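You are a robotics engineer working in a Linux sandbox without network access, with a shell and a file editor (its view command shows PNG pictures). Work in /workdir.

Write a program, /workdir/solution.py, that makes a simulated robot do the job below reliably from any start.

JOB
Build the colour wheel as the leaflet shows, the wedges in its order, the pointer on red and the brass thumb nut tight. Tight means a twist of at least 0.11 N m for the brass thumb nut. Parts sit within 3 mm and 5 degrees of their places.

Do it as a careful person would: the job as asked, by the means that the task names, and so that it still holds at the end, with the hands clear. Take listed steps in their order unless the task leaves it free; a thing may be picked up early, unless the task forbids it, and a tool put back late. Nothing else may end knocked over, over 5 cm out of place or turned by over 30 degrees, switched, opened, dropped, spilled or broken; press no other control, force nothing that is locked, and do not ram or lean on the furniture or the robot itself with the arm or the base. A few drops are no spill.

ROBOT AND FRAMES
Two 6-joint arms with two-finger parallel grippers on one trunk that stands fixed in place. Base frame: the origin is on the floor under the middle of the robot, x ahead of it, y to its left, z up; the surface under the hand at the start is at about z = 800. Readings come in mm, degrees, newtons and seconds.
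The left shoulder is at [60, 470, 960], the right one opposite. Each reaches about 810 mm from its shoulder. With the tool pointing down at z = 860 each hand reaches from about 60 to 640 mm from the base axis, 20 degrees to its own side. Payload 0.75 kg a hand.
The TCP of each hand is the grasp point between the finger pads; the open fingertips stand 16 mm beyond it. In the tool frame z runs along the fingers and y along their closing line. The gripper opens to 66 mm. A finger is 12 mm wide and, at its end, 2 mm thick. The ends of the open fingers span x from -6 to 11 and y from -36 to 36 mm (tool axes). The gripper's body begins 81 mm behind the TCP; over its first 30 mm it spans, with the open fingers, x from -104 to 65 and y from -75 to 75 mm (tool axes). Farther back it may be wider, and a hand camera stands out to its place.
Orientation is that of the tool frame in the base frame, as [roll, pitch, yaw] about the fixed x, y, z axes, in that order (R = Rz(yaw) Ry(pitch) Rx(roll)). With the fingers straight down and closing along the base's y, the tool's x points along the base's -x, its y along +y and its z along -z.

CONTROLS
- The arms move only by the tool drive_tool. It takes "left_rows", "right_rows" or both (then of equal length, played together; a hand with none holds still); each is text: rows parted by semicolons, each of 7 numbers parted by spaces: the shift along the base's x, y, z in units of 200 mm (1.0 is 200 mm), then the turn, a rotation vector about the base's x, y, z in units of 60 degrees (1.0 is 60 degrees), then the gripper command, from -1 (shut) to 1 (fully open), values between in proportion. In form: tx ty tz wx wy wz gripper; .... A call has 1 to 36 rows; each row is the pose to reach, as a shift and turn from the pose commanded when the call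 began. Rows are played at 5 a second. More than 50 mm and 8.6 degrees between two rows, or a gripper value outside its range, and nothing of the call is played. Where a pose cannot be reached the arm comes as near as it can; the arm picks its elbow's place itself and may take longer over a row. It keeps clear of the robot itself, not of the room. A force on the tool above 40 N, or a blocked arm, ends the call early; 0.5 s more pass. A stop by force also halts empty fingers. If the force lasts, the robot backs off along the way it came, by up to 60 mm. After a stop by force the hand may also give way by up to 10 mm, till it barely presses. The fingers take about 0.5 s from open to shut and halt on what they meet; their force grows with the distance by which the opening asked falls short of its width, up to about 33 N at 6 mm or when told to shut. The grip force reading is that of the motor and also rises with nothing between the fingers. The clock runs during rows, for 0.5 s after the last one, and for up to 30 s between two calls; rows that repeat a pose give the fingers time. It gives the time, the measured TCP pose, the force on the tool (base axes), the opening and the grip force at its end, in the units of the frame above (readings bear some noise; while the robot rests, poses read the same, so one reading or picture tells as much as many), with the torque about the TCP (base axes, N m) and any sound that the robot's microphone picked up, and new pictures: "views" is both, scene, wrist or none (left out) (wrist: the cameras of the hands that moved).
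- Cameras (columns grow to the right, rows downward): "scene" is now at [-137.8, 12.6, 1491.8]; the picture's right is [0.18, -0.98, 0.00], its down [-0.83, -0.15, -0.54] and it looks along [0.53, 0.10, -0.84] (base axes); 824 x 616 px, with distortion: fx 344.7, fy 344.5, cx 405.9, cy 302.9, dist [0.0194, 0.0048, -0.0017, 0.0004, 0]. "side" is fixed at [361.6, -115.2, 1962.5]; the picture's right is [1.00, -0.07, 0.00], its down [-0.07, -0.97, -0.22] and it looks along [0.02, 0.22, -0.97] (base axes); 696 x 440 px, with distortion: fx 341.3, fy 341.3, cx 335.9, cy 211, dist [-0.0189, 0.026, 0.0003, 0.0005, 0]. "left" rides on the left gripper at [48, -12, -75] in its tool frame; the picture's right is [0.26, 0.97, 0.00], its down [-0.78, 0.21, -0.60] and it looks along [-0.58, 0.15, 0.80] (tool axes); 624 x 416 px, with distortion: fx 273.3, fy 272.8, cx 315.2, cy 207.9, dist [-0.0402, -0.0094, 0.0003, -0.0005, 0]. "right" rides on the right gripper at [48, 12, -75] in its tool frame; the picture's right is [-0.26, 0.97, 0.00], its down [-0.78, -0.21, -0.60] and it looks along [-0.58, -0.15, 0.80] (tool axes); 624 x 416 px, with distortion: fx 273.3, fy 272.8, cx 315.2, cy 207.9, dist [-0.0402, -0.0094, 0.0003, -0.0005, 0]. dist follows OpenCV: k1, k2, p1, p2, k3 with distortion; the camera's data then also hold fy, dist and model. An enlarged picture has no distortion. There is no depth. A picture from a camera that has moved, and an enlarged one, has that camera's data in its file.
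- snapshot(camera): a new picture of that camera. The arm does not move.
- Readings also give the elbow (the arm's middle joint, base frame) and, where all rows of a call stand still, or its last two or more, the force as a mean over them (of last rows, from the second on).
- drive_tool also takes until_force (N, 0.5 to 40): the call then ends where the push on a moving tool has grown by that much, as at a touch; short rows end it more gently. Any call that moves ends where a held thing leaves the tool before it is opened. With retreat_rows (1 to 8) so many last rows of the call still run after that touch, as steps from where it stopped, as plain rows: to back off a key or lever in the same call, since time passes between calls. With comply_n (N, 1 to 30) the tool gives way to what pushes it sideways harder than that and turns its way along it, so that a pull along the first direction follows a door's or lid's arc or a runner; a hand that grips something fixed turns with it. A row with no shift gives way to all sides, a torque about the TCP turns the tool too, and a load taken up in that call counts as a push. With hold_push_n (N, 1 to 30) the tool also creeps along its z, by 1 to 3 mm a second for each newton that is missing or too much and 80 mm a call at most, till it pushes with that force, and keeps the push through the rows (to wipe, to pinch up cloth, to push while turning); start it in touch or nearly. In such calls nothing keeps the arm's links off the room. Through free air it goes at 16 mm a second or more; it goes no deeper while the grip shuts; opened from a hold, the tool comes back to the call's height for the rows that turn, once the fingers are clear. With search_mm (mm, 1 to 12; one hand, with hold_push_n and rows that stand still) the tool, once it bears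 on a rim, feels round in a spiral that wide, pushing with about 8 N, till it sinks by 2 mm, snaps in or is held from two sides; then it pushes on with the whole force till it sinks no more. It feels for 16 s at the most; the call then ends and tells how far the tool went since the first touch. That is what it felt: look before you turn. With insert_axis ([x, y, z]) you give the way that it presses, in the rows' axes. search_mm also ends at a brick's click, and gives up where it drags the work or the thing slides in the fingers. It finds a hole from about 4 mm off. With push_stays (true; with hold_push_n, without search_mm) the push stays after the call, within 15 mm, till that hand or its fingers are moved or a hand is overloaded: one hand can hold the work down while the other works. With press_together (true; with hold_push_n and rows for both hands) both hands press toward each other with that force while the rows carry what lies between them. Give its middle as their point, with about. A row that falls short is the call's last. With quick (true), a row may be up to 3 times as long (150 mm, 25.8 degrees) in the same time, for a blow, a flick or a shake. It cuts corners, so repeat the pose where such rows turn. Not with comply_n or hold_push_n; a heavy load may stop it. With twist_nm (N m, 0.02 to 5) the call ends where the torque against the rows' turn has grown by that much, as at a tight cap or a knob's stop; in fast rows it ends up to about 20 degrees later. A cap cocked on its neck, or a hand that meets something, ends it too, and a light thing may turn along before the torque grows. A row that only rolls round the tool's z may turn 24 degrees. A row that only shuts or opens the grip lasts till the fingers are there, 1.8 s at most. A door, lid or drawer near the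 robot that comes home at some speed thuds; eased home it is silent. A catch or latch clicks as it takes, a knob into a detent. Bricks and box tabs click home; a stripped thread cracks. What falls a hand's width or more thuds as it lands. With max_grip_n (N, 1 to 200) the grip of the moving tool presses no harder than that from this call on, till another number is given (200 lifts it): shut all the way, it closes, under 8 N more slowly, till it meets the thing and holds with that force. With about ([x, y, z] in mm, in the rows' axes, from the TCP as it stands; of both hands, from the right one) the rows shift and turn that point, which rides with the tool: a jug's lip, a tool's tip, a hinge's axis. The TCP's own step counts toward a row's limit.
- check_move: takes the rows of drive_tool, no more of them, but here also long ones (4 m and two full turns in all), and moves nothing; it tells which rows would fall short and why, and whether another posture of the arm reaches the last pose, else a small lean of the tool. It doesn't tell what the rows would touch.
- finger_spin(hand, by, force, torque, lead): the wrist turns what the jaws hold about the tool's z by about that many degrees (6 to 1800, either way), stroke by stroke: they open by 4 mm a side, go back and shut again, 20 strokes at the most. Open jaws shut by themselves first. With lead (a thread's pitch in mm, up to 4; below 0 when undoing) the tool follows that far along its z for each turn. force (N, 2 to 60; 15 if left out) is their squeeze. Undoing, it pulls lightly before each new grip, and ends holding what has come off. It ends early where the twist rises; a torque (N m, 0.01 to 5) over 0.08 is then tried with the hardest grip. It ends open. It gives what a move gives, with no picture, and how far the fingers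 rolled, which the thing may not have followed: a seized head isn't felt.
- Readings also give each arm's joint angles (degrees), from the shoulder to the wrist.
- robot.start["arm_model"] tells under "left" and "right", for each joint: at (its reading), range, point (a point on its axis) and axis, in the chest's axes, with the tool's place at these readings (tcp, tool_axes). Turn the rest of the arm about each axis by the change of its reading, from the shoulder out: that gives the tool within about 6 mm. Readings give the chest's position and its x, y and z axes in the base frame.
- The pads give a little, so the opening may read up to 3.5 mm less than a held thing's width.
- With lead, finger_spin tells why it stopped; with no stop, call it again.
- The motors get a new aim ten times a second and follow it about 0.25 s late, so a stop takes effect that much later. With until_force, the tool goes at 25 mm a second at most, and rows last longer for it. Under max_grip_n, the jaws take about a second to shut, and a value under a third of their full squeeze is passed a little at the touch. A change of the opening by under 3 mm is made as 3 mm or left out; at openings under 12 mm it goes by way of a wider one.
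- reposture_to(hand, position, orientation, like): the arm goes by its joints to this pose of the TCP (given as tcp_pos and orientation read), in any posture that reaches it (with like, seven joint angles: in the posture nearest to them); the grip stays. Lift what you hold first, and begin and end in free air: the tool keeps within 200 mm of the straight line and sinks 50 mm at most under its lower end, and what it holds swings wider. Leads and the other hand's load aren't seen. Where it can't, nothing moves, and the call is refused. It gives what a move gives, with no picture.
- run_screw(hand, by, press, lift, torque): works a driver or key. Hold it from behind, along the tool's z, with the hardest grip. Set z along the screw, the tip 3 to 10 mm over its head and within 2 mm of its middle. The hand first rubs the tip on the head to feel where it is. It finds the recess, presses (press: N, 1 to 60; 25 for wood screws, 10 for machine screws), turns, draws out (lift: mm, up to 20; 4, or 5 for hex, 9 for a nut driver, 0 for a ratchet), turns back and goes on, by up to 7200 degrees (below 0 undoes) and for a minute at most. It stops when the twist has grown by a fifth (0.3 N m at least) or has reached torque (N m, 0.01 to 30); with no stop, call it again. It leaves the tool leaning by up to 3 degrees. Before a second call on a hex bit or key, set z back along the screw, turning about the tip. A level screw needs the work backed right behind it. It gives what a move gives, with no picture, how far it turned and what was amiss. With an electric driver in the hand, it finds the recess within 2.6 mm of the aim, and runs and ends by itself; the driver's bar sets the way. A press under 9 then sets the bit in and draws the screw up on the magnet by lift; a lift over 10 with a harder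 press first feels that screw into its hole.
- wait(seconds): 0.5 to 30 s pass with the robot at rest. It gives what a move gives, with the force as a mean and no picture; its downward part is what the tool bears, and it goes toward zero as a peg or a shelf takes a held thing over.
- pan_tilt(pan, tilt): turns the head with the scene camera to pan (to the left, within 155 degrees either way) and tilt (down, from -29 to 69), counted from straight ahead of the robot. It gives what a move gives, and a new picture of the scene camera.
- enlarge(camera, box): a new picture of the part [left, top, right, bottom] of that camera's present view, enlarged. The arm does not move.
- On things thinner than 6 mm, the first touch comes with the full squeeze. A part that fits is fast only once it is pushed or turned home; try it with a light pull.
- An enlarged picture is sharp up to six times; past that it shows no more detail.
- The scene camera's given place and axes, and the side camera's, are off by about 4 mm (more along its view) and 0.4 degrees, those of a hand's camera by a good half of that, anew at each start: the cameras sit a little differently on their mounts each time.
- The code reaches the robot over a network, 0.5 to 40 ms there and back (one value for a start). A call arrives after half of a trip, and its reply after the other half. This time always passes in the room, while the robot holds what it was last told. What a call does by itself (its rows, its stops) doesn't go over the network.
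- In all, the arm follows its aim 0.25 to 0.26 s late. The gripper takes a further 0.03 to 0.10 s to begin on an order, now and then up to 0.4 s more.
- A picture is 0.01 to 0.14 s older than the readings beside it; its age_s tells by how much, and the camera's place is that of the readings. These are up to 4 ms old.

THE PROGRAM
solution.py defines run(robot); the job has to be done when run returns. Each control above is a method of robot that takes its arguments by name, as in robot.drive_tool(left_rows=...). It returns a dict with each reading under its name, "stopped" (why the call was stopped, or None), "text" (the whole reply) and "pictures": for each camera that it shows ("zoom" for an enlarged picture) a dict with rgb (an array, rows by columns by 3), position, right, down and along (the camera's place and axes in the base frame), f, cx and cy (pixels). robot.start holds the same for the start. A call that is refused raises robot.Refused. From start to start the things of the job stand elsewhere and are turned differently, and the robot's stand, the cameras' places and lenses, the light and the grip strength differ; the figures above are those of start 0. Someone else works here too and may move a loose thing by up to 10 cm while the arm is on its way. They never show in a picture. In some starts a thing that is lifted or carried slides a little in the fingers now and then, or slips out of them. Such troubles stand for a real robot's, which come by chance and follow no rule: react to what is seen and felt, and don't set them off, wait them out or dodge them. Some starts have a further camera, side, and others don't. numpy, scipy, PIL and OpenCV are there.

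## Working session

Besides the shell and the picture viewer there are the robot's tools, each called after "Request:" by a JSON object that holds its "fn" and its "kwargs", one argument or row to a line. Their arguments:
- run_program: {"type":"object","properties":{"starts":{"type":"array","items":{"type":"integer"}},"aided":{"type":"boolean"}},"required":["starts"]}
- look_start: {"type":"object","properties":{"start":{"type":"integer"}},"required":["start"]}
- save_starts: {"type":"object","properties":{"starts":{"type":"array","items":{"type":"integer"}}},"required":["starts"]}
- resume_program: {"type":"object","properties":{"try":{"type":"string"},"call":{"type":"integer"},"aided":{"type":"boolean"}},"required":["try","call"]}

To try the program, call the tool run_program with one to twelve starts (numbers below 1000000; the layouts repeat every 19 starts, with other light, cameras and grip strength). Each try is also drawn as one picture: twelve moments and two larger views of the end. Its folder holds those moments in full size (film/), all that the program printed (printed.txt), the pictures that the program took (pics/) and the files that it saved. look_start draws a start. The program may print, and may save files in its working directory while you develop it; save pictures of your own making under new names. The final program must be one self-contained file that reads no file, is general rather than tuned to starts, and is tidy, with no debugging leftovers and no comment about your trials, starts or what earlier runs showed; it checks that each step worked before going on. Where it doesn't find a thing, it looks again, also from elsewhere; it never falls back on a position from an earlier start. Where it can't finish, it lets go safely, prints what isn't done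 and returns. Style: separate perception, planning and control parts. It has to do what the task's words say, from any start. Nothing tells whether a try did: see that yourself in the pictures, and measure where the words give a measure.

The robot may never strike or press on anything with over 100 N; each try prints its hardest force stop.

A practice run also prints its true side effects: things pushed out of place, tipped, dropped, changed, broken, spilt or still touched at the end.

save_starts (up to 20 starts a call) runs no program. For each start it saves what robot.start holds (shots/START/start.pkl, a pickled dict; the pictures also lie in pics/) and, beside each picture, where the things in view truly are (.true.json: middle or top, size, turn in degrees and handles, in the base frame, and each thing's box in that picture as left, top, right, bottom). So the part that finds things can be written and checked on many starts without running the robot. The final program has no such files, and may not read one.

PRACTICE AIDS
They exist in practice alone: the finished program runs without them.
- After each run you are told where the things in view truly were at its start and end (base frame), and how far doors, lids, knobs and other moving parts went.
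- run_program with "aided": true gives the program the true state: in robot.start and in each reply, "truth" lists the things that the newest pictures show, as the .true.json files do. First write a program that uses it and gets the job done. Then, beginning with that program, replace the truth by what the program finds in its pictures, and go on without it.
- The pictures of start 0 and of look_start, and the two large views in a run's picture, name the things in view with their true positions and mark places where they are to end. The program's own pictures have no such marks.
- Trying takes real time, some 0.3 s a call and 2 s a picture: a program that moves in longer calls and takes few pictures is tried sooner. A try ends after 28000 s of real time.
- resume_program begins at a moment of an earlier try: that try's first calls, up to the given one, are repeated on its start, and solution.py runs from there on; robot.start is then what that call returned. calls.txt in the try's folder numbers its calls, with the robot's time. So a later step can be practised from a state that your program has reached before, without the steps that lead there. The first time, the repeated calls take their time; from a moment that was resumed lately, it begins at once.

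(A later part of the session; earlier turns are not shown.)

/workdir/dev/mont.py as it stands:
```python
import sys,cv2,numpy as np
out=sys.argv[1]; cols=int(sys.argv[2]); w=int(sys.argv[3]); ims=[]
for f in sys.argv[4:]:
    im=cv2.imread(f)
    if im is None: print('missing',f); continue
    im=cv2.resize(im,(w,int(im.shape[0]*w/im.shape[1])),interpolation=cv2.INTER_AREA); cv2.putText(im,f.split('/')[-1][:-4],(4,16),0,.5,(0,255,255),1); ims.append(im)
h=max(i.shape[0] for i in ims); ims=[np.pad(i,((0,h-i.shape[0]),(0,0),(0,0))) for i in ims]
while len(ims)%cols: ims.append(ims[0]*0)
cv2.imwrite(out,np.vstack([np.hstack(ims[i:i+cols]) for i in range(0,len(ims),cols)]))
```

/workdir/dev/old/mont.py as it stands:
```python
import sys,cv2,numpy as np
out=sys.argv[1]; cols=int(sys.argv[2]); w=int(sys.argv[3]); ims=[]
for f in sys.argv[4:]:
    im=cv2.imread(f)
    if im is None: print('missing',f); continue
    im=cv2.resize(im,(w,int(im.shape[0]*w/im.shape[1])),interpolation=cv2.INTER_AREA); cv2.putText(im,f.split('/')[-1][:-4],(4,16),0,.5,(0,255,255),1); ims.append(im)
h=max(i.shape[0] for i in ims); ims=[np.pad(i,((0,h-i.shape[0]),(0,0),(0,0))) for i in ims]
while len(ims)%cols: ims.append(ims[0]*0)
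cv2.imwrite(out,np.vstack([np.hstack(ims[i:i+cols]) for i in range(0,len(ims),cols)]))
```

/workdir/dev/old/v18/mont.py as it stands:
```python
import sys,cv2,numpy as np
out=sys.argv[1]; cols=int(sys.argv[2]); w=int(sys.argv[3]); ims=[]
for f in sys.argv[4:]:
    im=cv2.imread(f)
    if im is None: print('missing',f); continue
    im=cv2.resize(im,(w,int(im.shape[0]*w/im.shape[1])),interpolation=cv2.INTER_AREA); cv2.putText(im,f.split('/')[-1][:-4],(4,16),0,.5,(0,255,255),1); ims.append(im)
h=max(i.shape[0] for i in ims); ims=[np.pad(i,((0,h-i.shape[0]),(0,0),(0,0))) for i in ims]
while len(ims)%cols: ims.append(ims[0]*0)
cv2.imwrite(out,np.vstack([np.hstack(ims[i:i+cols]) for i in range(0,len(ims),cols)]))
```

```bash
cd /workdir; f(){ cut -c1-170 runs/027_start$1/log.txt | grep -v -e '^survey' -e neighbour -e '^board' -e TRUE; }; f 63 | sed -n '/plan orange/,/plan yellow/p'; echo; echo =======; f 74 | sed -n '/plan green/,/plan blue/p'
```

```text
== plan orange left 1.0 take lean 7 gap 65 seat
14 part orange 0.99/0.99 [283.2 176.4 819.1] tilt 2.9 [1.4 1.  5.9] [-1.5  1.1 -0.4]
15 part orange 0.88/0.88 [284.  176.3 817.5] tilt 0.8 [ 0.9 -0.1 -1.7] [ 0.9 -3.5  0.1]
   at [-0.7  0.5 -0.7] [0.4 0.2 0.2] F [0.4, 0.9, 4.4]
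   shut 45.5 47.0 33.0
16 held 0.96/0.96 55 [ 1.7  0.4 14.3] [-1.4  0.4 -0.7] [-1.3 -5.3 -0.2] gap 45.5
CHECKPOINT 56 place t 110.0 cpu 10
== plan orange left 0.6  seat
17 held 0.92/0.92 52 [ 1.8  0.4 12.7] [ 0.  -0.  -1.5] [0.2 0.4 0.1] gap 45.5
18 tray l 0.85 138 [-1.1 -0.4  0.3] [ 0.  -0.6  0.4] t 114.1
   at [ 0.1  0.8 -1.5] [ 0.3  0.3 -0.4] F [3.4, -4.0, 4.6]
19 held 0.91/0.91 52 [ 1.8  0.4 12.6] [ 0.1 -0.1 -0.1] [-0.2 -0.4  0.2] gap 45.5
20 tray l 0.85 109 [-0.5  0.6 -0.6] [ 0.5 -0.1  0.2] t 116.3
   at [-0.4  0.7 -1.3] [0.2 0.  0.2] F [11.4, -13.9, -3.7]
   at [-0.4 -0.   1.7] [0.  0.1 0.2] F [-0.1, 0.2, 7.4]
   at [ 0.7 -0.7  0.8] [-0.4 -0.4  0.1] F [18.1, -21.9, -2.3]
   at [ 0.1 -0.8  2.9] [-0.3 -0.3  0.2] F [-16.4, 19.6, 0.2]
21 tray l 0.78 267 [-0.9  0.1  0.2] [-0.1 -0.2 -0.3] t 130.9
22 SEAT orange 0.80/0.80 off 0.7 [-0.1  0.   1.4] [-0.  -0.5 -0.1]
CHECKPOINT 70 <lambda> t 130.9 cpu 10
== plan yellow left 0.2 take lean 8 gap 65 seat
== plan orange right 0.2 take lean 5 gap 65 seat
95 tray r 0.69 147 [ 0.6  0.3 -1.6] [0.8 1.6 0.2] t 436.9
96 part orange 0.93/0.93 [416.5 -17.  834.5] tilt 3.8 [-0.2  1.3 -0.5] [ 3.8 -0.5  1. ]
97 part orange 0.85/0.85 [415.1 -17.3 835. ] tilt 6.3 [-1.4 -0.3  0.5] [ 2.4 -0.6  0.9]
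   at [-0.3 -0.7  0.4] [ 0.  -0.2  0.1] F [3.5, 3.3, 4.3]
   shut 50.8 47.0 32.7
TROUBLE the fingers missed the orange
CHECKPOINT 239 recover t 448.9 cpu 27
98 wheel 0.59 370 [367.9  30.1 810.1] yaw -0.5
99 wheel 0.60 376 [368.1  30.1 809.9] yaw -0.5
100 wheel 0.60 375 [367.9  30.  810.1] yaw -0.4
101 wheel 0.59 370 [368.1  30.1 809.8] yaw -0.5
102 wheel 0.60 378 [368.1  30.1 809.9] yaw -0.5
103 wheel 0.59 374 [368.   30.1 809.9] yaw -0.4
104 SEAT red 0.76/0.76 off 1.0 [ 1.1  0.7 -1. ] [0.2 1.5 0.3]
105 SEAT yellow 0.96/0.96 off 0.9 [-0.3 -0.2 -0. ] [-0.9  0.8 -0.5]
106 SEAT green 0.78/0.78 off 1.1 [ 0.   0.3 -0.4] [ 0.9 -1.8  0.5]
107 SEAT teal 0.97/0.97 off 1.0 [ 0.6 -0.1  0. ] [-0.1 -1.1  0.6]
108 SEAT blue 0.89/0.89 off 1.6 [-0.1 -0.7 -1.8] [-1.5 -2.1 -0.2]
109 SEAT purple 1.00/1.00 off 0.4 [ 0.2 -0.8 -0.8] [-0.3 -0.3 -0.2]
110 SEAT pink 0.97/0.97 off 1.2 [ 0.9 -0.8 -0.2] [-0.7  0.5  0.2]
CHECKPOINT 255 <lambda> t 457.9 cpu 40
== plan orange right 3.4 take lean 11 gap 65 seat
111 tray r 0.73 189 [ 1.3 -0.8 -0.1] [-0.1 -0.5  0.3] t 479.7
112 part orange 0.92/0.92 [416.1 -15.7 832.9] tilt 4.3 [ 1.   1.6 -2.1] [-2.2 -0.3 -1.3]
113 part orange 0.82/0.82 [414.5 -17.3 835.8] tilt 3.9 [-1.6 -1.6  3. ] [-0.3  2.4  1.2]
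   at [0.3 0.1 0.2] [ 0.4 -0.3  0. ] F [7.7, 8.9, -3.4]
   shut 45.8 47.0 32.7
114 held 0.70/0.70 53 [ 6.   0.1 14.2] [ 2.   0.1 -0.8] [0.6 5.9 0.6] gap 45.8
CHECKPOINT 265 place t 489.4 cpu 43
== plan orange right 0.2  seat
115 held 0.72/0.72 54 [ 5.8  0.3 13.9] [-0.2  0.2 -0.3] [ 0.5 -0.4 -0.2] gap 45.8
116 tray r 0.75 49 [-1.1  0.1  2.3] [-0.4 -0.2  0.3] t 491.9
   at [-0.3 -0.9 -1. ] [-0.4  0.2  0.3] F [0.6, 1.0, 2.9]
117 held 0.75/0.75 57 [ 5.7 -0.1 14.6] [-0.1 -0.4  0.7] [-0.9 -0.2  0.1] gap 45.8
118 tray r 0.85 50 [0.2 0.2 0. ] [ 0.1  0.1 -0.4] t 494.7
   at [0.  0.6 1.1] [ 0.2  0.3 -0. ] F [-10.8, -16.9, -2.2]
   at [-0.3 -0.3  0.5] [-0.1  0.2 -0.1] F [2.6, 2.8, 7.3]
   at [ 4.4 -1.5 -0.3] [ 0.2 -0.1 -0.2] F [-11.3, -19.7, -0.3]
   at [ 3.9 -1.7  6.5] [ 0.2 -0.7  0.1] F [4.4, 6.1, -0.4]
   at [0.8 0.8 0.1] [ 0.3 -0.1 -0.1] F [-4.4, -7.2, 1.7]
   at [ 0.5 -0.5  0.8] [-0.  -0.1 -0.1] F [3.2, 3.8, 7.0]
   at [ 1.9 -1.4 -0.6] [-0.1 -0.1 -0.1] F [-11.1, -18.2, -0.5]
   at [ 1.3 -1.5  1.2] [ 0.1 -0.  -0.3] F [9.2, 12.8, -2.7]
119 tray r 0.71 179 [ 0.9  1.3 -2.9] [ 1.8 -0.6  0.5] t 517.3
120 SEAT orange 0.97/0.97 off 1.0 [-0.4  0.1  0.8] [ 0.8  1.  -0.2]
CHECKPOINT 281 inspect t 517.3 cpu 44
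121 wheel 0.63 414 [366.2  30.  812.7] yaw -0.0
122 wheel 0.64 420 [366.1  30.  812.9] yaw -0.0
123 wheel 0.61 398 [366.2  30.  812.9] yaw -0.2
124 SEAT red 0.73/0.73 off 1.1 [ 0.1 -0.  -0.3] [-0.3  2.2 -0.3]
125 SEAT orange 0.79/0.81 off 1.4 [-0.   0.3 -0.6] [-0.5  1.9  0.3]
126 SEAT yellow 0.97/0.97 off 1.4 [ 0.   0.3 -0.6] [-1.7  0.3 -0.8]
127 SEAT green 0.77/0.77 off 1.3 [-0.7  0.4 -0.9] [-0.  -1.3 -0.9]
128 SEAT teal 0.98/0.98 off 1.6 [ 0.3 -0.9 -0.6] [-0.2 -1.8 -0.2]
129 SEAT blue 0.87/0.87 off 1.2 [-0.3 -1.2 -1.8] [-0.4 -2.   0.5]
130 SEAT purple 0.97/0.97 off 0.3 [ 0.2 -0.6 -0.7] [ 0.5 -0.2  0.1]
131 SEAT pink 0.94/0.94 off 0.8 [ 0.6 -0.8 -0.7] [-0.4  1.2 -0.6]
CHECKPOINT 287 draw_near t 523.8 cpu 49
CHECKPOINT 287 <lambda> t 523.8 cpu 49
== plan hub left 0.0 take lean 1 gap 66 seat
132 part hub 0.99/0.99 [433.7 421.  823.3] tilt 0.8 [-2.2  3.4  7.3] [ 0.1 -0.1 -0. ]
133 part hub 0.99/0.99 [433.4 421.1 823.2] tilt 0.8 [-0.2  0.1 -0.1] [-0.  0.  0.]
   at [-0.  -0.8 -0.3] [-0.2  0.1 -0.2] F [1.7, -1.4, 4.8]
   shut 48.5 50.0 33.1
134 held 0.96/0.96 59 [ 3.7  0.5 13.1] [ 0.1  0.5 -1. ] [-0.2  0.   0. ] gap 48.5
CHECKPOINT 296 place t 541.8 cpu 50
== plan hub left 0.0  seat
135 held 0.94/0.94 58 [ 3.9  0.4 12.9] [ 0.1 -0.1 -0.2] [ 0.   0.4 -0. ] gap 48.5
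136 tray l 0.81 202 [ 1.9 -0.2  1.5] [-0.6 -0.4  0.8] t 546.7
   at [ 0.  -0.7  1. ] [-0.1  0.  -0.1] F [12.8, -19.0, 1.1]
137 held 0.97/0.97 60 [ 3.8  0.4 13. ] [-0.  -0.   0.1] [ 0.   0.1 -0. ] gap 48.5
138 tray l 0.81 217 [-0.   0.2 -0.2] [-0.1  0.2  0. ] t 548.6
   at [ 0.2 -0.4  0.3] [-0.7 -0.1  0.1] F [-6.1, 8.6, 0.0]
   at [0.2 0.1 0.5] [-0.   0.1  0.1] F [2.5, -2.9, 4.6]
   at [-0.7 -0.2  0.8] [-0.1  0.1  0. ] F [2.8, -4.3, 4.1]
   at [-0.7 -0.3  0.7] [-0.1  0.1  0.1] F [2.5, -3.8, 5.3]
   at [-0.8 -0.3  0.8] [-0.1  0.   0.1] F [2.9, -4.6, 3.9]
   at [-0.6 -0.2  1.7] [-0.2  0.   0.1] F [2.1, -4.9, 5.9]
   at [-0.6 -0.2  0.8] [-0.2  0.1  0.1] F [0.3, -1.5, 3.7]
139 tray l 0.77 320 [-0.2 -0.3  0. ] [ 0.1  0.1 -0.1] t 571.2
140 SEAT hub 1.00/1.00 off 0.5 [-0.2  0.4  1. ] [ 0.3 -0.2  0. ]
CHECKPOINT 316 <lambda> t 571.2 cpu 51
== plan pointer right 0.0 take lean 2 gap 36 seat
141 part pointer 0.90/0.90 [ 456.2 -246.5  820.4] tilt 4.8 [ 9.9 -8.8  5.7] [ 1.8 -2.6 -1.2]
142 part pointer 0.90/0.90 [ 456.7 -246.9  818.9] tilt 2.4 [ 0.6 -0.4 -1.5] [-1.2  3.3  0. ]
   at [ 0.6 -0.9 -0.4] [ 0.1  0.2 -0.2] F [2.4, 1.6, 4.2]
   shut 16.8 18.0 33.4
143 held 0.89/0.89 44 [28.5 -0.3 12. ] [ 1.4 -0.3 -0.6] [-0.8 -0.9 -0.5] gap 16.8
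CHECKPOINT 326 place t 591.4 cpu 52
== plan pointer right 2.0  spot [ 283.6 -285.6  814. ] tilt 0
CHECKPOINT 331 <lambda> t 603.5 cpu 54
== plan pointer right 0.0 take lean 0 gap 36 seat
144 part pointer 0.93/0.93 [ 283.  -286.9  819.9] tilt 2.5 [-0.5 -1.3  5.9] [ 2.5 -0.5 -0.5]
145 part pointer 0.87/0.87 [ 283.  -286.6  819.7] tilt 3.6 [-0.   0.3 -0.3] [ 1.  -0.5  0. ]
   at [ 0.2 -0.1  0.5] [-0.3  0.1  0. ] F [2.2, 0.9, 6.3]
   shut 16.8 18.0 32.8
146 held 0.89/0.89 44 [27.5 -0.6 13.5] [ 0.4 -0.6  0.9] [-0.5 -1.3 -1.3] gap 16.8
CHECKPOINT 340 place t 614.3 cpu 55
== plan pointer right 0.0  seat
147 held 0.82/0.82 41 [27.4 -0.6 13.4] [-0.1  0.  -0.1] [ 0.  -0.3  0.1] gap 16.8
148 tray r 0.73 176 [-0.3  0.   2.8] [-0.8  0.  -0.7] t 624.1
   at [0.5 0.5 1.2] [0.5 0.1 0.4] F [-3.5, -9.9, 1.1]
149 held 0.84/0.84 41 [27.4 -0.7 13.3] [ 0. -0. -0.] [-0.1 -0.1 -0. ] gap 16.8
150 tray r 0.73 171 [-0.6 -0.2  0.1] [-0.1 -0.2 -0.2] t 626.6
   at [-1.3 -1.2 -0.6] [-0.6 -0.1  0.1] F [10.0, 19.7, 0.2]
   at [ 1.  -0.7 -0.3] [-0.1  0.1 -0.1] F [3.2, 5.3, 4.2]
   at [0.7 0.2 2.8] [ 0.1 -0.2 -0.3] F [5.2, 7.0, 9.2]
   at [0.5 0.5 2.8] [ 0.2 -0.3 -0.3] F [4.5, 8.3, 9.3]
151 tray r 0.68 267 [-0.   0.5  0.6] [-0.6 -0.4 -0. ] t 643.8
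152 SEAT pointer 0.93/0.93 off 1.4 [ 0.5 -0.3  1.5] [-0.3  0.3 -1.1]
CHECKPOINT 358 <lambda> t 643.8 cpu 58
== plan nut left 0.0 take lean 2 gap 46 seat
153 part nut 0.88/0.88 [321.2 414.6 818.9] tilt 0.5 [  2.7   3.  -15.9] [ 0.8 -1.8 -0. ]
== plan nut left 0.0 take lean 1 gap 46 seat
154 part nut 0.89/0.89 [321.1 414.  819. ] tilt 1.3 [-0.1 -0.6  0.1] [ 0.3 -1.6  0. ]
== plan nut left 0.0 take lean 1 gap 46 seat
155 part nut 0.87/0.86 [320.8 414.2 819.3] tilt 0.2 [-0.3  0.2  0.2] [-0.5  1.1  0. ]
156 part nut 0.92/0.92 [320.7 413.8 819.5] tilt 0.2 [-0.1 -0.5  0.2] [-0.  -0.1  0. ]
   at [-0.4  0.9 -0.2] [0.2 0.3 0.2] F [3.0, -0.3, 1.4]
   shut 26.7 28.0 33.1
157 held 0.87/0.87 61 [3.8 0.5 8.4] [ 1.3  0.5 -0.2] [0.8 0.2 0. ] gap 26.7
CHECKPOINT 373 place t 682.7 cpu 61
== plan nut left 0.0  seat
158 held 0.85/0.85 60 [4.  0.5 8.3] [ 0.1 -0.  -0.1] [-0.3 -0.   0. ] gap 26.7
159 tray l 0.76 285 [-0.1  0.3 -0.2] [-0.4 -0.1  0. ] t 687.8
   at [0.3 0.  2.9] [-0.1  0.   0.2] F [13.0, -16.9, 0.5]
160 held 0.83/0.83 58 [3.8 0.5 8.5] [-0.1  0.   0.2] [ 0.  -0.3 -0. ] gap 26.7
161 tray l 0.73 266 [-0.2 -0.2  0.1] [ 0.2 -0.4  0.2] t 690.5
   at [ 0.1  0.5 -1. ] [ 0.1 -0.  -0. ] F [9.0, -14.4, -1.9]
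   at [-0.  -0.5  1.8] [-0.3 -0.4 -0.2] F [2.4, -2.7, 9.1]
CHECKPOINT 387 tighten t 707.3 cpu 63
162 tray l 0.78 409 [-0.5  0.8 -0.7] [ 0.6 -0.  -0.7] t 719.6
163 tray l 0.78 410 [ 0.   0.1 -0.1] [ 0. -0.  0.] t 720.6
164 SEAT nut 0.80/0.79 off 0.5 [-0.2 -0.6  9.2] [ 0.  -0.2  0. ]
   at [-0.2  0.3 -0.1] [ 0.1  0.1 -0. ] F [1.1, -0.3, 3.4]
   nut start q6 -155 lean 0.3 Tw -0.01 Fz 0.6 gap 26.7 [366.1  30.9 890.7]
   nut end q6 154 lean 0.8 Tw -0.02 Fz 7.1 gap 26.7 [364.   30.9 889.3]
165 tray l 0.74 355 [-0.8  1.2 -0.1] [0.  0.3 1.3] t 738.7
166 SEAT nut 0.83/0.77 off 0.4 [-0.2 -0.5  8.3] [-0.2 -0.3 -1.3]
   at [ 0.6  0.6 -0.5] [-0.  -0.4  0.4] F [-1.6, 3.2, 1.8]
   nut start q6 -155 lean 0.1 Tw -0.01 Fz 0.8 gap 27.1 [365.1  32.2 891.3]
   nut end q6 154 lean 0.5 Tw -0.03 Fz 7.8 gap 27.1 [362.8  31.9 890. ]
167 tray l 0.74 352 [-1.2  0.6  0. ] [ 0.   0.2 -1.9] t 757.3
168 SEAT nut 0.83/0.78 off 0.4 [-0.2 -0.6  7.2] [-0.1 -0.1  0.6]
   at [-0.2  0.4  0.1] [ 0.1 -0.1 -0.2] F [11.7, -17.8, 0.5]
   nut start q6 -155 lean 0.2 Tw 0.02 Fz 5.5 gap 27.1 [363.6  33.5 892.3]
   nut end q6 154 lean 0.5 Tw -0.04 Fz 0.5 gap 27.1 [362.   33.4 891.3]
169 tray l 0.75 354 [-1.6  2.1 -0.1] [0.  0.2 0.5] t 775.0
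170 SEAT nut 0.84/0.79 off 0.5 [-0.1 -0.8  6.1] [-0.2 -0.2  0.1]
   at [-0.1  0.6  0.5] [ 0.1 -0.   0. ] F [12.5, -18.6, 0.4]
   nut start q6 -155 lean 0.1 Tw -0.01 Fz 8.4 gap 26.7 [362.7  34.6 891.4]
   nut end q6 154 lean 0.7 Tw -0.06 Fz 5.5 gap 26.7 [359.4  34.8 890.1]
171 tray l 0.77 365 [-1.7  0.7 -0.3] [-0.1  0.1 -2. ] t 790.1
172 SEAT nut 0.76/0.74 off 0.7 [-0.6 -0.1  4.7] [ 0.2 -0.2  2.1]
   at [-0.3 -0.1  0.4] [ 0.1  0.1 -0.2] F [11.3, -17.0, -0.2]
   nut start q6 -155 lean 0.1 Tw 0.01 Fz 6.6 gap 26.9 [360.5  35.9 890.4]
   nut end q6 154 lean 0.2 Tw -0.02 Fz 0.9 gap 26.5 [358.9  35.2 889.7]
173 tray l 0.70 343 [-1.7  1.2 -0.1] [-0.1  0.2 -1.7] t 805.7
174 SEAT nut 0.80/0.80 off 0.5 [-0.2 -0.5  3.9] [ 0.  -0.3  3.8]
   at [-0.4 -0.5  0.7] [-0.1 -0.1 -0.1] F [11.8, -16.9, -1.1]
   nut start q6 -155 lean 0.3 Tw -0.01 Fz 1.5 gap 27.1 [359.1  36.  890.7]
   nut end q6 154 lean 0.1 Tw 0.01 Fz 5.1 gap 27.1 [358.3  36.  889.4]
175 tray l 0.75 355 [-0.2  0.2 -0.1] [-0.1  0.2  0.9] t 821.4
176 SEAT nut 0.81/0.77 off 0.5 [-0.4 -0.2  2.6] [-0.  -0.2  3. ]
   at [-0.4  0.8 -0.6] [0.1 0.1 0.1] F [3.3, -6.7, -4.3]
   nut start q6 -155 lean 0.2 Tw -0.02 Fz 6.9 gap 27.1 [358.6  37.  888.9]
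   STOP 464 drive_tool stopped in row 9 (left hand): the torque grew by the amount asked; the commanded pose is now the measured one
   nut end q6 -10 lean 0.4 Tw 0.10 Fz 5.1 gap 26.7 [358.9  35.8 888.6]
177 tray l 0.77 408 [ 0.1 -0.1  0.1] [-0.3  0.1 -3.2] t 836.8
178 SEAT nut 0.87/0.86 off 0.3 [-0.1 -0.1  2.4] [-0.1  0.5  6.2]
   at [ 0.   0.4 -0.4] [0.2 0.1 0.1] F [-1.8, 2.9, 2.2]
   twist 0.159 0.159 lag 0.66 Fz 3.9 gap 26.2 [360.6  34.5 888.3]
   twist 0.258 0.298 lag 1.14 Fz 3.9 gap 26.2 [360.6  34.5 888.1]
CHECKPOINT 486 inspect t 855.8 cpu 70
179 wheel 0.67 525 [357.4  37.2 813.6] yaw -7.4
180 SEAT red 0.84/0.84 off 1.4 [ 0.7  0.2 -0.1] [-1.   1.6  0.1]
181 SEAT orange 0.83/0.83 off 1.4 [ 0.2  0.8 -0.1] [-0.6  2.1  0.9]
182 SEAT yellow 0.96/0.96 off 1.3 [0.2 0.7 0. ] [-1.6  0.8  0.1]
183 SEAT green 0.84/0.84 off 1.7 [-0.2  0.5  0.6] [ 0.5 -2.6 -0. ]
184 SEAT teal 0.94/0.94 off 0.9 [ 0.  -0.1  0. ] [ 0.2 -2.  -0.1]
185 SEAT blue 0.79/0.79 off 1.7 [-0.2  0.   0. ] [ 0.4 -1.5  1.4]
186 SEAT purple 0.95/0.95 off 0.6 [ 0.3 -1.6 -2.2] [ 0.3  0.6 -0.1]
187 SEAT pink 0.92/0.92 off 1.0 [ 0.5 -0.8 -0.3] [-0.5  1.5 -0.3]
188 SEAT pointer 0.89/0.89 off 0.9 [-0.2  0.1  0.6] [-0.4 -0.8 -0.9]
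189 SEAT nut 0.88/0.88 off 0.5 [-0.8 -0.6  2.3] [0.1 0.  7.4]
END undone [] cpu 72

=======
== plan green right 0.1 take lean 0 gap 65 seat
32 part green 0.97/0.97 [ 397.5 -314.1  820.7] tilt 1.3 [-2.2 -4.1 -1.4] [-0.7  1.5 -0.7]
33 part green 0.94/0.94 [ 398.7 -315.2  818.6] tilt 6.7 [ 1.3 -1.1 -2.1] [-4.  -6.3 -0.4]
   at [ 1.1 -0.3  0.4] [ 0.2 -0.1 -0.3] F [1.8, 0.2, 4.4]
   shut 45.9 47.0 19.5
34 held 0.91/0.91 54 [ 1.5 -0.4 16.3] [-2.1 -0.4  1.7] [ 0.5 -9.6  0.3] gap 45.9
CHECKPOINT 111 place t 197.7 cpu 12
== plan green right 0.2  seat
35 held 0.84/0.84 50 [ 0.5 -0.3 16.9] [-0.9  0.1  0.6] [-0.5  3.   0.1] gap 45.9
36 tray r 0.78 182 [-1.5  1.9 -0.7] [-0.  -0.2 -0.2] t 204.8
   at [-0.2 -0.  -0.6] [0.1 0.  0.1] F [1.0, 3.6, 3.0]
37 held 0.83/0.83 49 [ 0.5 -0.2 16.7] [-0.   0.1 -0.2] [0.  0.5 0. ] gap 45.9
38 tray r 0.76 134 [0.1 0.1 0.5] [ 0.1 -0.2 -0.2] t 207.5
   at [ 0.  -0.1  0.3] [ 0.  -0.1  0.1] F [5.3, 11.7, -2.2]
   at [0.6 0.2 0.9] [0. 0. 0.] F [0.4, 0.9, 4.2]
   at [-0.1 -1.4  0.4] [-0.1  0.1  0. ] F [-6.3, -11.5, 0.0]
   at [-0.1 -0.4  2.1] [-0.3  0.  -0. ] F [4.0, 9.1, 0.3]
39 tray r 0.75 275 [ 0.1 -0.2  0.2] [ 0.5  0.1 -0.1] t 220.2
40 SEAT green 0.94/0.94 off 4.1 [-0.3  2.4  4.3] [3.4 1.2 0.9]
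41 wheel 0.77 426 [323.3 -26.5 827.3] yaw 0.2
42 SEAT red 0.79/0.79 off 1.4 [ 1.  -0.7 -0.9] [-0.4  2.3 -0. ]
43 SEAT orange 0.98/0.98 off 0.9 [ 0.6  1.  -0.7] [0.  1.1 0.2]
44 SEAT yellow 1.00/1.00 off 1.1 [ 0.2  0.9 -0.7] [-0.8 -0.6  0.2]
45 SEAT green 0.88/0.88 off 6.7 [-1.   4.1  0.7] [ 6.4  0.1 -0.2]
46 tray r 0.80 351 [0.9 0.4 0.5] [-0.2  0.1 -0. ] t 233.4
47 SEAT green 0.99/0.99 off 5.0 [0.4 2.  4.5] [2.2 0.7 2. ]
CHECKPOINT 128 <lambda> t 233.4 cpu 14
== plan green right 0.1 take lean 0 gap 65 seat
48 tray r 0.78 260 [-0.4  0.7 -0.3] [ 0.2 -0.3  0. ] t 238.4
49 part green 0.89/0.89 [278.1 -76.3 840.1] tilt 4.9 [ 2.1 -2.1  5.1] [-0.1 -4.9  0.7]
50 part green 0.95/0.95 [277.9 -76.7 839.1] tilt 3.8 [-0.2 -0.4 -1. ] [-0.7  1.1 -0. ]
   at [ 0.6 -0.7  0.1] [ 0.1  0.1 -0.3] F [1.0, 1.5, 3.9]
   shut 45.9 47.0 20.6
51 held 0.94/0.94 71 [ 2.8 -0.6 13.8] [-0.8 -0.6 -0.8] [-1.4  1.9 -0.1] gap 45.9
CHECKPOINT 137 place t 246.2 cpu 16
== plan green right 0.1  seat
52 held 0.93/0.93 70 [ 3.  -0.5 13.2] [ 0.2  0.1 -0.6] [-0.4  0.4  0. ] gap 45.9
53 tray r 0.80 155 [0.7 0.2 0.2] [-0.1 -0.1 -0.1] t 248.7
   at [-0.6 -0.9 -0.4] [-0.3  0.2  0.3] F [1.0, 1.5, 3.6]
54 held 0.93/0.93 70 [ 2.9 -0.4 13.4] [-0.   0.2  0.2] [-0.3 -0.1 -0.2] gap 45.9
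55 tray r 0.81 126 [ 0.4 -0.3 -0.1] [ 0.  -0.1 -0.2] t 251.0
   at [-0.2 -0.1 -0.6] [-0.1 -0.1 -0.1] F [6.2, 11.5, -2.6]
   at [0.1 0.2 1.6] [ 0.1 -0.1 -0.1] F [-0.6, 1.0, 6.4]
   at [-0.6 -1.7 -0.3] [-0.  -0.  -0.1] F [-6.9, -11.7, 1.0]
   at [ 0.  -1.5  2.7] [0.  0.  0.2] F [4.6, 8.1, 1.7]
56 tray r 0.78 288 [-0.  -0.   0.7] [-0.3 -0.  -0.1] t 264.7
57 SEAT green 0.96/0.96 off 0.8 [-0.1 -0.1  0.4] [ 1.4  0.2 -0. ]
CHECKPOINT 150 <lambda> t 264.7 cpu 16
== plan teal left 1.6 take lean 6 gap 65 seat
58 part teal 0.87/0.87 [447.7 321.8 820. ] tilt 8.1 [-8.8 -1.9  4.4] [-2.3  4.   0.6]
59 part teal 0.83/0.83 [448.  321.4 820.1] tilt 8.1 [ 0.3 -0.4  0.1] [-0.1  0.1 -0.2]
   at [-0.8  0.6 -1. ] [0.2 0.2 0.2] F [-0.5, 0.3, 3.6]
   shut 45.9 47.0 20.4
60 held 0.88/0.88 67 [ 3.4  0.6 14.7] [-1.2  0.6 -0.6] [ 0.2 -0.8  0.4] gap 45.9
CHECKPOINT 159 place t 283.6 cpu 17
== plan teal left 0.2  seat
61 held 0.86/0.86 66 [ 3.6  0.9 14.5] [ 0.3  0.2 -0.2] [-0.2  1.5  0. ] gap 45.9
62 tray l 0.85 124 [ 1.9 -0.9  1. ] [0.7 0.4 0.1] t 288.7
   at [ 0.1  0.3 -1.9] [ 0.1 -0.  -0. ] F [2.0, -5.5, 3.5]
63 held 0.82/0.82 63 [ 3.7  0.9 14.2] [ 0.1  0.  -0.3] [ 0.   0.1 -0.1] gap 45.9
64 tray l 0.87 108 [ 0.1 -0.3  0.2] [0.1 0.1 0. ] t 290.7
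   at [ 0.2 -0.1 -0.2] [ 0.1 -0.1 -0.2] F [-2.9, 8.4, 2.6]
   at [ 1.  -0.6  4.4] [-0.  -0.1  0.1] F [0.6, -1.1, 12.1]
   at [-1.1 -1.   1.2] [-0.   0.1  0.3] F [-9.3, 16.9, -0.1]
   at [-0.5 -1.8  5.5] [-0.6  0.   0.2] F [7.1, -13.7, 0.1]
65 tray l 0.70 239 [-0.2  0.6 -0.6] [-0.2 -0.1  0. ] t 304.5
66 SEAT teal 0.85/0.85 off 6.9 [-0.5  4.   3.8] [ 2.8 -0.1  0.4]
67 wheel 0.73 424 [323.5 -26.3 827.5] yaw 0.3
68 SEAT red 0.82/0.82 off 1.5 [ 1.1 -1.  -0.9] [-0.1  2.  -0.3]
69 SEAT orange 0.95/0.96 off 0.6 [ 0.6  0.7 -0.8] [ 0.3  1.  -0. ]
70 SEAT yellow 0.99/0.99 off 0.2 [ 0.1  0.5 -0.7] [-0.2 -0.2  0.1]
71 SEAT green 0.87/0.87 off 1.7 [ 0.1 -0.1 -0.7] [ 1.7 -2.9  0.1]
72 SEAT teal 0.95/0.95 off 6.3 [-0.7  3.6  2.4] [5.8 0.1 0.2]
73 tray r 0.84 349 [-1.1  0.5 -1.2] [0.1 0.8 0.3] t 318.0
74 SEAT teal 0.89/0.89 off 3.8 [-1.   2.1  1.3] [2.3 1.8 1.2]
CHECKPOINT 177 <lambda> t 318.0 cpu 18
== plan teal right 0.1 take lean 0 gap 65 seat
75 tray r 0.78 281 [ 0.7  0.4 -1.1] [ 0.4 -0.4  0.3] t 322.0
76 part teal 0.92/0.92 [256.3 -30.1 839.8] tilt 3.9 [-0.  -3.5  4.8] [-3.3 -2.1  0.5]
77 part teal 0.91/0.91 [256.2 -30.4 839.2] tilt 3.9 [-0.2 -0.3 -0.7] [-0.4  0.7 -0. ]
   at [-0.9  0.  -1.3] [-0.2  0.1  0.1] F [0.8, 1.8, 3.3]
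   shut 45.9 47.0 20.0
78 held 0.88/0.88 66 [ 4.  -0.8 12.4] [ 0.4 -0.8 -2.2] [-0.   2.8 -0. ] gap 45.9
CHECKPOINT 187 place t 331.5 cpu 20
== plan teal right 0.8  seat
79 held 0.82/0.82 60 [ 4.3 -0.2 11.9] [ 0.2  0.6 -0.5] [-0.2 -0.5 -1. ] gap 45.9
80 tray r 0.80 155 [ 0.2 -0.6  2.1] [-0.4  0.  -0.5] t 334.0
   at [-0.6 -0.2 -1.8] [-0.2 -0.2 -0. ] F [1.0, -0.3, 3.1]
81 held 0.87/0.87 65 [ 4.3 -0.7 12.3] [ 0.  -0.5  0.4] [-0.3 -1.5  1.3] gap 45.9
82 tray r 0.81 134 [ 0.4 -0.4 -0.6] [ 0.1 -0.4  0. ] t 336.5
   at [0.6 0.7 0.1] [ 0.3  0.  -0.3] F [-5.0, -10.0, -0.7]
   at [0.8 0.1 4.3] [ 0.2 -0.2  0.1] F [0.9, -0.6, 7.3]
   at [-1.2  0.2 -1.2] [-0.3  0.2  0.1] F [-5.7, -9.5, -0.3]
   at [-0.6  0.   1.4] [ 0.1  0.3 -0.2] F [5.0, 9.8, -0.4]
83 tray r 0.76 276 [-0.7  1.1 -1. ] [0.1 0.5 0.2] t 348.3
84 SEAT teal 0.87/0.87 off 0.9 [-0.2 -0.5  0.3] [-0.2 -0.1 -0.2]
CHECKPOINT 199 <lambda> t 348.3 cpu 21
== plan blue right 0.1 take lean 0 gap 65 seat
```

```bash
cd /workdir; f(){ cut -c1-170 runs/027_start$1/log.txt | grep -v -e '^survey' -e neighbour -e '^board' -e TRUE; }; f 63 | sed -n '/plan yellow left 0.2 take/,/plan orange right/p' | grep -v -e held -e CHECK -e 'part ' | head -150
```

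```text
== plan yellow left 0.2 take lean 8 gap 65 seat
   at [ 0.2 -0.1  0.4] [ 0.1  0.  -0.2] F [2.0, -1.9, 4.8]
   shut 46.0 47.0 32.5
== plan yellow left 0.2  seat
27 tray l 0.90 99 [ 0.4 -0.4  0.5] [-0.3  0.1 -0.3] t 150.5
   at [-0.9  0.6 -0.7] [-0.1  0.2 -0. ] F [-13.3, 23.1, -2.7]
29 tray l 0.86 78 [ 0.1 -0.4 -0.1] [-0.1 -0.2 -0.2] t 153.1
   at [-0.2  0.7 -1. ] [ 0.1 -0.2  0. ] F [-12.6, 23.8, -2.1]
   at [-0.2  0.3  3.4] [ 0.1 -0.2 -0.3] F [-4.3, 8.2, 6.9]
   at [-0.1 -0.8  1.7] [-0.3 -0.3 -0.2] F [14.6, -26.8, -0.5]
   at [-0.2 -1.8  4.7] [-0.7 -0.  -0.1] F [-11.8, 20.3, 0.7]
30 tray l 0.88 212 [-0.4  0.6 -0.3] [ 0.  -0.2  0.1] t 164.0
31 SEAT yellow 0.94/0.94 off 0.8 [-0.1 -0.6 -1. ] [-0.2  0.  -0.5]
== plan green right 0.1 take lean 3 gap 65 seat
33 sighting green 1.00 [ 325.5 -178.   818.5] 3
== plan green right 0.1 take lean 3 gap 65 seat
   at [ 0.  -0.4  0.7] [-0.  0.  0.] F [1.7, 0.8, 3.9]
   shut 45.5 47.0 32.7
== plan green right 0.1  seat
38 tray r 0.85 178 [-1.5  4.5 -2.3] [-0.2  0.6  0.6] t 191.4
   at [ 0.3 -0.2 -1.7] [ 0.1  0.2 -0. ] F [0.5, 1.2, 3.0]
40 tray r 0.84 126 [-0.2 -0.2  0.2] [ 0.1 -0.1 -0. ] t 195.3
   at [ 0.7 -0.  -0.4] [-0.3 -0.   0.2] F [9.7, 16.1, -2.9]
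   at [0.2 0.1 3.8] [-0.1 -0.3 -0.2] F [2.7, 4.5, 10.7]
   at [-0.2 -1.9 -0.9] [-0.4  0.3 -0.1] F [-12.3, -20.1, 0.1]
   at [-0.  -1.4  5. ] [-0.2 -0.   0.2] F [6.7, 10.0, 2.1]
41 tray r 0.85 308 [0.9 0.5 0.9] [-0.4 -0.5 -0.4] t 207.8
42 SEAT green 0.94/0.94 off 0.8 [-0.1  0.3  0.7] [ 1.5 -0.2  0.5]
== plan teal left 0.1 take lean 3 gap 65 seat
   at [-0.2  0.3 -0.8] [ 0.2  0.4 -0.1] F [1.3, -1.3, 3.4]
   shut 46.0 47.0 32.7
== plan teal left 0.1  seat
47 tray l 0.92 72 [ 2.   1.3 -1.6] [-0.   0.3  0.1] t 234.9
   at [ 0.3  0.3 -0.1] [-0.2 -0.2  0.1] F [0.7, 0.1, 3.6]
49 tray l 0.88 58 [-0.4  0.   0.3] [-0.  -0.2 -0.1] t 237.1
   at [-0.   0.6  0.8] [ 0.  -0.  -0.1] F [7.7, -14.5, -2.5]
   at [0.2 0.1 1.3] [-0.2 -0.  -0.2] F [-3.0, 4.6, 5.4]
   at [-0.8 -0.9 -0.1] [-0.1  0.1  0.2] F [-10.0, 14.4, -0.9]
   at [-0.2 -0.3  2.4] [-0.3  0.2 -0.1] F [8.5, -15.9, -1.8]
50 tray l 0.78 197 [ 0.4 -0.1 -0.6] [-0.   0.9 -0. ] t 250.7
51 SEAT teal 0.78/0.78 off 1.1 [-0.3  0.3  0.5] [-2.   2.4 -0.2]
== plan blue right 0.3 take lean 10 gap 65 seat
   at [-0.5  0.3 -0.3] [0.1 0.1 0. ] F [1.4, 2.1, 5.7]
   shut 45.5 47.0 33.3
== plan blue right 0.2  seat
56 tray r 0.85 135 [ 1.1 -1.5  0. ] [-0.4  0.1 -0.3] t 276.5
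   at [ 0.3 -0.5 -2.2] [-0.2  0.3  0.1] F [3.8, 5.8, 3.3]
58 tray r 0.88 120 [-0.2 -0.2 -0.2] [0.3 0.3 0.1] t 278.7
   at [ 0.1 -0.8 -0.6] [-0.3 -0.   0. ] F [10.2, 21.1, -3.3]
   at [ 0.7 -0.5  1. ] [ 0.2  0.  -0.5] F [3.1, 5.5, 8.8]
   at [-2.7  0.3 -0.3] [-0.2  0.   0.3] F [4.2, 11.2, -4.9]
   at [-2.2  0.7  2.4] [0.3 0.  0.2] F [-10.4, -23.0, 0.7]
59 tray r 0.83 292 [ 0.  -0.3  1.3] [-0.5  0.3  0.2] t 290.8
60 SEAT blue 0.92/0.92 off 1.3 [-0.3  0.2 -0.3] [-1.8  0.6 -0.9]
== plan purple left 0.1 take lean 2 gap 65 seat
   at [ 0.8  0.2 -0.8] [-0.1 -0.1  0.1] F [2.7, -1.0, 5.4]
   shut 45.8 47.0 33.1
== plan purple left 0.1  seat
65 tray l 0.82 79 [-0.7 -0.6 -1.4] [-0.  -0.3  0.2] t 317.1
   at [-0.2 -0.4  0.7] [-0.   0.3  0.3] F [10.8, -13.0, -2.9]
67 tray l 0.88 68 [ 0.  -0.3  0.4] [ 0.  -0.2 -0.3] t 319.5
   at [-0.1 -0.8  1. ] [-0.   0.  -0.2] F [9.0, -13.7, -2.6]
   at [-0.1 -0.3  4.7] [-0.2 -0.1 -0.3] F [0.0, -2.5, 10.6]
   at [ 0.   1.6 -2. ] [ 0.2  0.2 -0.2] F [-9.8, 14.8, 0.0]
   at [0.3 0.3 7.5] [-0.3 -0.1  0.8] F [4.3, -5.9, 4.7]
   at [-0.1  0.1 -1.4] [ 0.3 -0.   0.1] F [-8.7, 13.3, 0.0]
   at [ 0.4 -0.6  3.2] [-0.2 -0.1 -0.1] F [2.0, -4.3, 10.1]
   at [-0.   3.5 -2.1] [0.6 0.4 0.4] F [-8.9, 14.2, 1.3]
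   at [0.5 2.9 4.2] [ 0.  -0.   0.5] F [5.8, -5.9, 3.6]
68 tray l 0.81 237 [ 1.1 -0.   0.5] [-0.2  0.1 -0.4] t 342.8
69 SEAT purple 0.90/0.90 off 1.1 [-0.1  0.2 -0.1] [-1.3  0.6 -1.1]
== plan pink right 2.8 take lean 3 gap 65 spot [ 283.3 -105.6  820. ] tilt 0
   at [-1.   0.3 -0.9] [0.2 0.3 0.2] F [2.7, 2.4, 4.1]
   shut 45.5 47.0 33.1
== plan pink right 2.8  spot [ 283.3 -105.6  820. ] tilt 0
== plan pink left 0.8 take lean 15 gap 65 seat
   at [-0.3  0.  -0. ] [-0.1 -0.1 -0.4] F [-6.7, 14.7, 1.3]
   shut 45.5 47.0 32.9
== plan pink left 0.3  seat
77 tray l 0.78 66 [-2.5 -1.   0.7] [0.5 0.1 0.1] t 399.5
   at [-0.5 -0.4 -0.4] [-0.2  0.1 -0.2] F [2.0, -3.2, 3.1]
79 tray l 0.89 55 [-0.  -0.4 -0.1] [-0.3 -0.2 -0.5] t 402.0
   at [-0.2  0.7 -0.9] [-0.   0.1 -0.1] F [6.5, -9.1, -3.9]
   at [ 0.5 -0.4  2.5] [-0.3 -0.2 -0. ] F [-0.7, 1.7, 6.2]
   at [ 1.2  1.4 -0.3] [ 0.2  0.  -0. ] F [-7.1, 13.4, 0.0]
   at [1.1 1.  3.5] [ 0.1 -0.2 -0.4] F [7.2, -9.4, 1.0]
80 tray l 0.73 184 [ 1.   0.1 -0.6] [0.3 0.7 0.4] t 415.7
81 SEAT pink 0.96/0.96 off 1.1 [-0.4  0.3  1.6] [-0.2 -0.1  0.6]
82 wheel 0.60 392 [369.3  29.8 810.1] yaw -0.5
83 wheel 0.63 413 [369.8  29.7 809.3] yaw -0.6
84 wheel 0.61 399 [369.7  29.9 809.1] yaw -0.3
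85 SEAT red 0.77/0.77 off 1.8 [ 0.4  0.4 -1.5] [0.7 2.1 0.4]
86 SEAT orange 0.85/0.86 off 2.5 [-0.8  0.3 -0.8] [1.1 3.6 0.8]
87 tray r 0.63 252 [-1.8 -3.3 -0.5] [-0.4 -0.8  0.3] t 432.5
88 SEAT orange 0.87/0.87 off 2.4 [-2.1 -0.3 -0.6] [-1.3  0.8  0.1]
89 SEAT yellow 0.98/0.98 off 1.8 [-0.  -0.6 -0.4] [-1.6  0.7 -0.4]
90 SEAT green 0.85/0.85 off 1.3 [ 0.1  0.3 -0.7] [ 0.7 -2.   0.2]
91 SEAT teal 0.97/0.97 off 1.3 [ 1.  -0.   0.8] [-0.5 -1.7  0.9]
92 SEAT blue 0.86/0.86 off 1.8 [ 0.3 -0.2 -0.9] [-1.3 -2.8 -0.2]
93 SEAT purple 1.00/1.00 off 0.6 [ 0.1 -0.3 -0.9] [ 0.3 -0.2 -0.6]
94 SEAT pink 0.96/0.96 off 0.9 [ 0.2 -0.6 -0.7] [-0.3  1.1  0.3]
== plan orange right 0.2 take lean 5 gap 65 seat
```

```bash
cd /workdir; cat dev/t36.py; for d in runs/02[2-7]_*; do grep -H SEAT $d/log.txt | grep -v -e hub -e pointer -e nut | python3 -c "
import sys,re,numpy as np
for l in sys.stdin:
    m=re.search(r'off ([\d.]+) \[(.*?)\] \[(.*?)\]',l); off=float(m[1]); d=np.array(m[2].split(),float); w=np.array(m[3].split(),float)
    if off>2.2 or np.hypot(*w[:2])>3.2: print(l.strip().replace('runs/','').replace('/log.txt',''),'tilt %.1f'%np.hypot(*w[:2]))
"; done; cat runs/02[2-7]_*/log.txt | grep SEAT | grep -v -e hub -e pointer -e nut | wc -l
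```

```text
import re,glob,numpy as np,sys
H=[];G=[]
for f in sorted(sum([glob.glob(f'/workdir/runs/{r}*/log.txt') for r in sys.argv[1:]],[])):
    prev=''
    for l in open(f):
        m=re.match(r'(\d+) SEAT (\w+) ([\d.]+)/([\d.]+) off ([\d.]+) \[(.*)\] \[(.*)\]',l)
        if m and m[2] not in('nut','hub','pointer'):
            d=np.array(m[6].split(),float); w=np.array(m[7].split(),float); row=(f[14:-8],m[1],m[2],float(m[3]),float(m[5]),float(np.hypot(*w[:2]).round(1)),float(d[2]),float(w[2]))
            (H if ' tray ' in prev else G).append(row)
        prev=l
for n,X in (('hand',H),('head',G)):
    a=np.array([r[4:7] for r in X]); print(n,len(X),'pct50/90/97',np.percentile(a,[50,90,97],axis=0).round(1).tolist())
    for r in X:
        if r[4]>2.0 or r[5]>3.0: print('  ',r)
023_start13:365 SEAT red 0.33/0.63 off 5.8 [ 0.6 -5.5 -0.5] [0.1 0.4 0.1] tilt 0.4
025_start10:13 SEAT red 0.71/0.71 off 2.3 [ 0.   1.7 -0.3] [0.2 0.5 0.1] tilt 0.5
025_start10:55 SEAT teal 0.78/0.78 off 2.4 [-0.1  2.  -0. ] [ 0.7  0.6 -0.2] tilt 0.9
025_start16:36 SEAT yellow 0.92/0.92 off 2.5 [ 1.5 -0.1  0.9] [4.8 0.7 0.8] tilt 4.9
025_start16:90 SEAT yellow 0.99/0.99 off 5.8 [0.5 2.2 3.1] [4.5 2.  1.1] tilt 4.9
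025_start16:92 SEAT yellow 0.90/0.90 off 3.7 [0.2 0.9 3. ] [3.1 2.8 1.6] tilt 4.2
025_start3:37 SEAT yellow 0.96/0.96 off 2.5 [-0.2  1.2  0.6] [-2.1  0.3 -0.4] tilt 2.1
025_start5:30 SEAT orange 0.91/0.91 off 3.7 [-1.2  3.  -3.9] [1.5 1.9 1.2] tilt 2.4
025_start9:27 SEAT orange 0.95/0.95 off 3.0 [-0.7  2.4 -2.9] [1.6 1.3 1.4] tilt 2.1
025_start9:90 SEAT pink 0.89/0.89 off 2.3 [-0.   1.6  1.8] [ 0.2  1.5 -1.7] tilt 1.5
026_start14:36 SEAT yellow 0.84/0.84 off 2.9 [-1.1  1.8  2.8] [-0.9  0.3 -0. ] tilt 0.9
026_start42:13 SEAT red 0.96/0.96 off 2.3 [-0.2  1.8 -1.4] [0.4 1.3 0. ] tilt 1.4
027_start58:28 SEAT orange 0.89/0.89 off 2.4 [ 0.1  1.7 -0.1] [ 0.2  0.1 -0. ] tilt 0.2
027_start63:86 SEAT orange 0.85/0.86 off 2.5 [-0.8  0.3 -0.8] [1.1 3.6 0.8] tilt 3.8
027_start63:88 SEAT orange 0.87/0.87 off 2.4 [-2.1 -0.3 -0.6] [-1.3  0.8  0.1] tilt 1.5
027_start64:13 SEAT red 0.90/0.90 off 2.4 [-1.  -1.3 -2.5] [-1.3 -0.8  0.3] tilt 1.5
027_start64:22 SEAT orange 0.96/0.96 off 2.7 [-0.6  1.5 -1.9] [1.7 2.1 0.5] tilt 2.7
027_start65:52 SEAT teal 0.93/0.93 off 1.3 [ 0.1 -0.2 -0.6] [-2.1  2.8 -1.1] tilt 3.5
027_start65:147 SEAT green 0.92/0.92 off 2.4 [ 0.4 -0.8 -0.5] [ 2.2 -1.9 -1.5] tilt 2.9
027_start74:40 SEAT green 0.94/0.94 off 4.1 [-0.3  2.4  4.3] [3.4 1.2 0.9] tilt 3.6
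027_start74:45 SEAT green 0.88/0.88 off 6.7 [-1.   4.1  0.7] [ 6.4  0.1 -0.2] tilt 6.4
027_start74:47 SEAT green 0.99/0.99 off 5.0 [0.4 2.  4.5] [2.2 0.7 2. ] tilt 2.3
027_start74:66 SEAT teal 0.85/0.85 off 6.9 [-0.5  4.   3.8] [ 2.8 -0.1  0.4] tilt 2.8
027_start74:71 SEAT green 0.87/0.87 off 1.7 [ 0.1 -0.1 -0.7] [ 1.7 -2.9  0.1] tilt 3.4
027_start74:72 SEAT teal 0.95/0.95 off 6.3 [-0.7  3.6  2.4] [5.8 0.1 0.2] tilt 5.8
027_start74:74 SEAT teal 0.89/0.89 off 3.8 [-1.   2.1  1.3] [2.3 1.8 1.2] tilt 2.9
774
```

```bash
cd /workdir/runs/027_start74; python3 ../../dev/mont.py /workdir/v/m.png 3 640 d037*.jpg d038*.jpg d040*.jpg d063*.jpg d064*.jpg d066*.jpg; grep mount log.txt
```

```text
mount 0.5551502 [-1.6  2.4  3.8]
mount 0.52225095 [ 0.9  0.4 -3.5]
   STOP 426 drive_tool stopped in row 10 (left hand): the torque grew by the amount asked; the commanded pose is now the measured one
```

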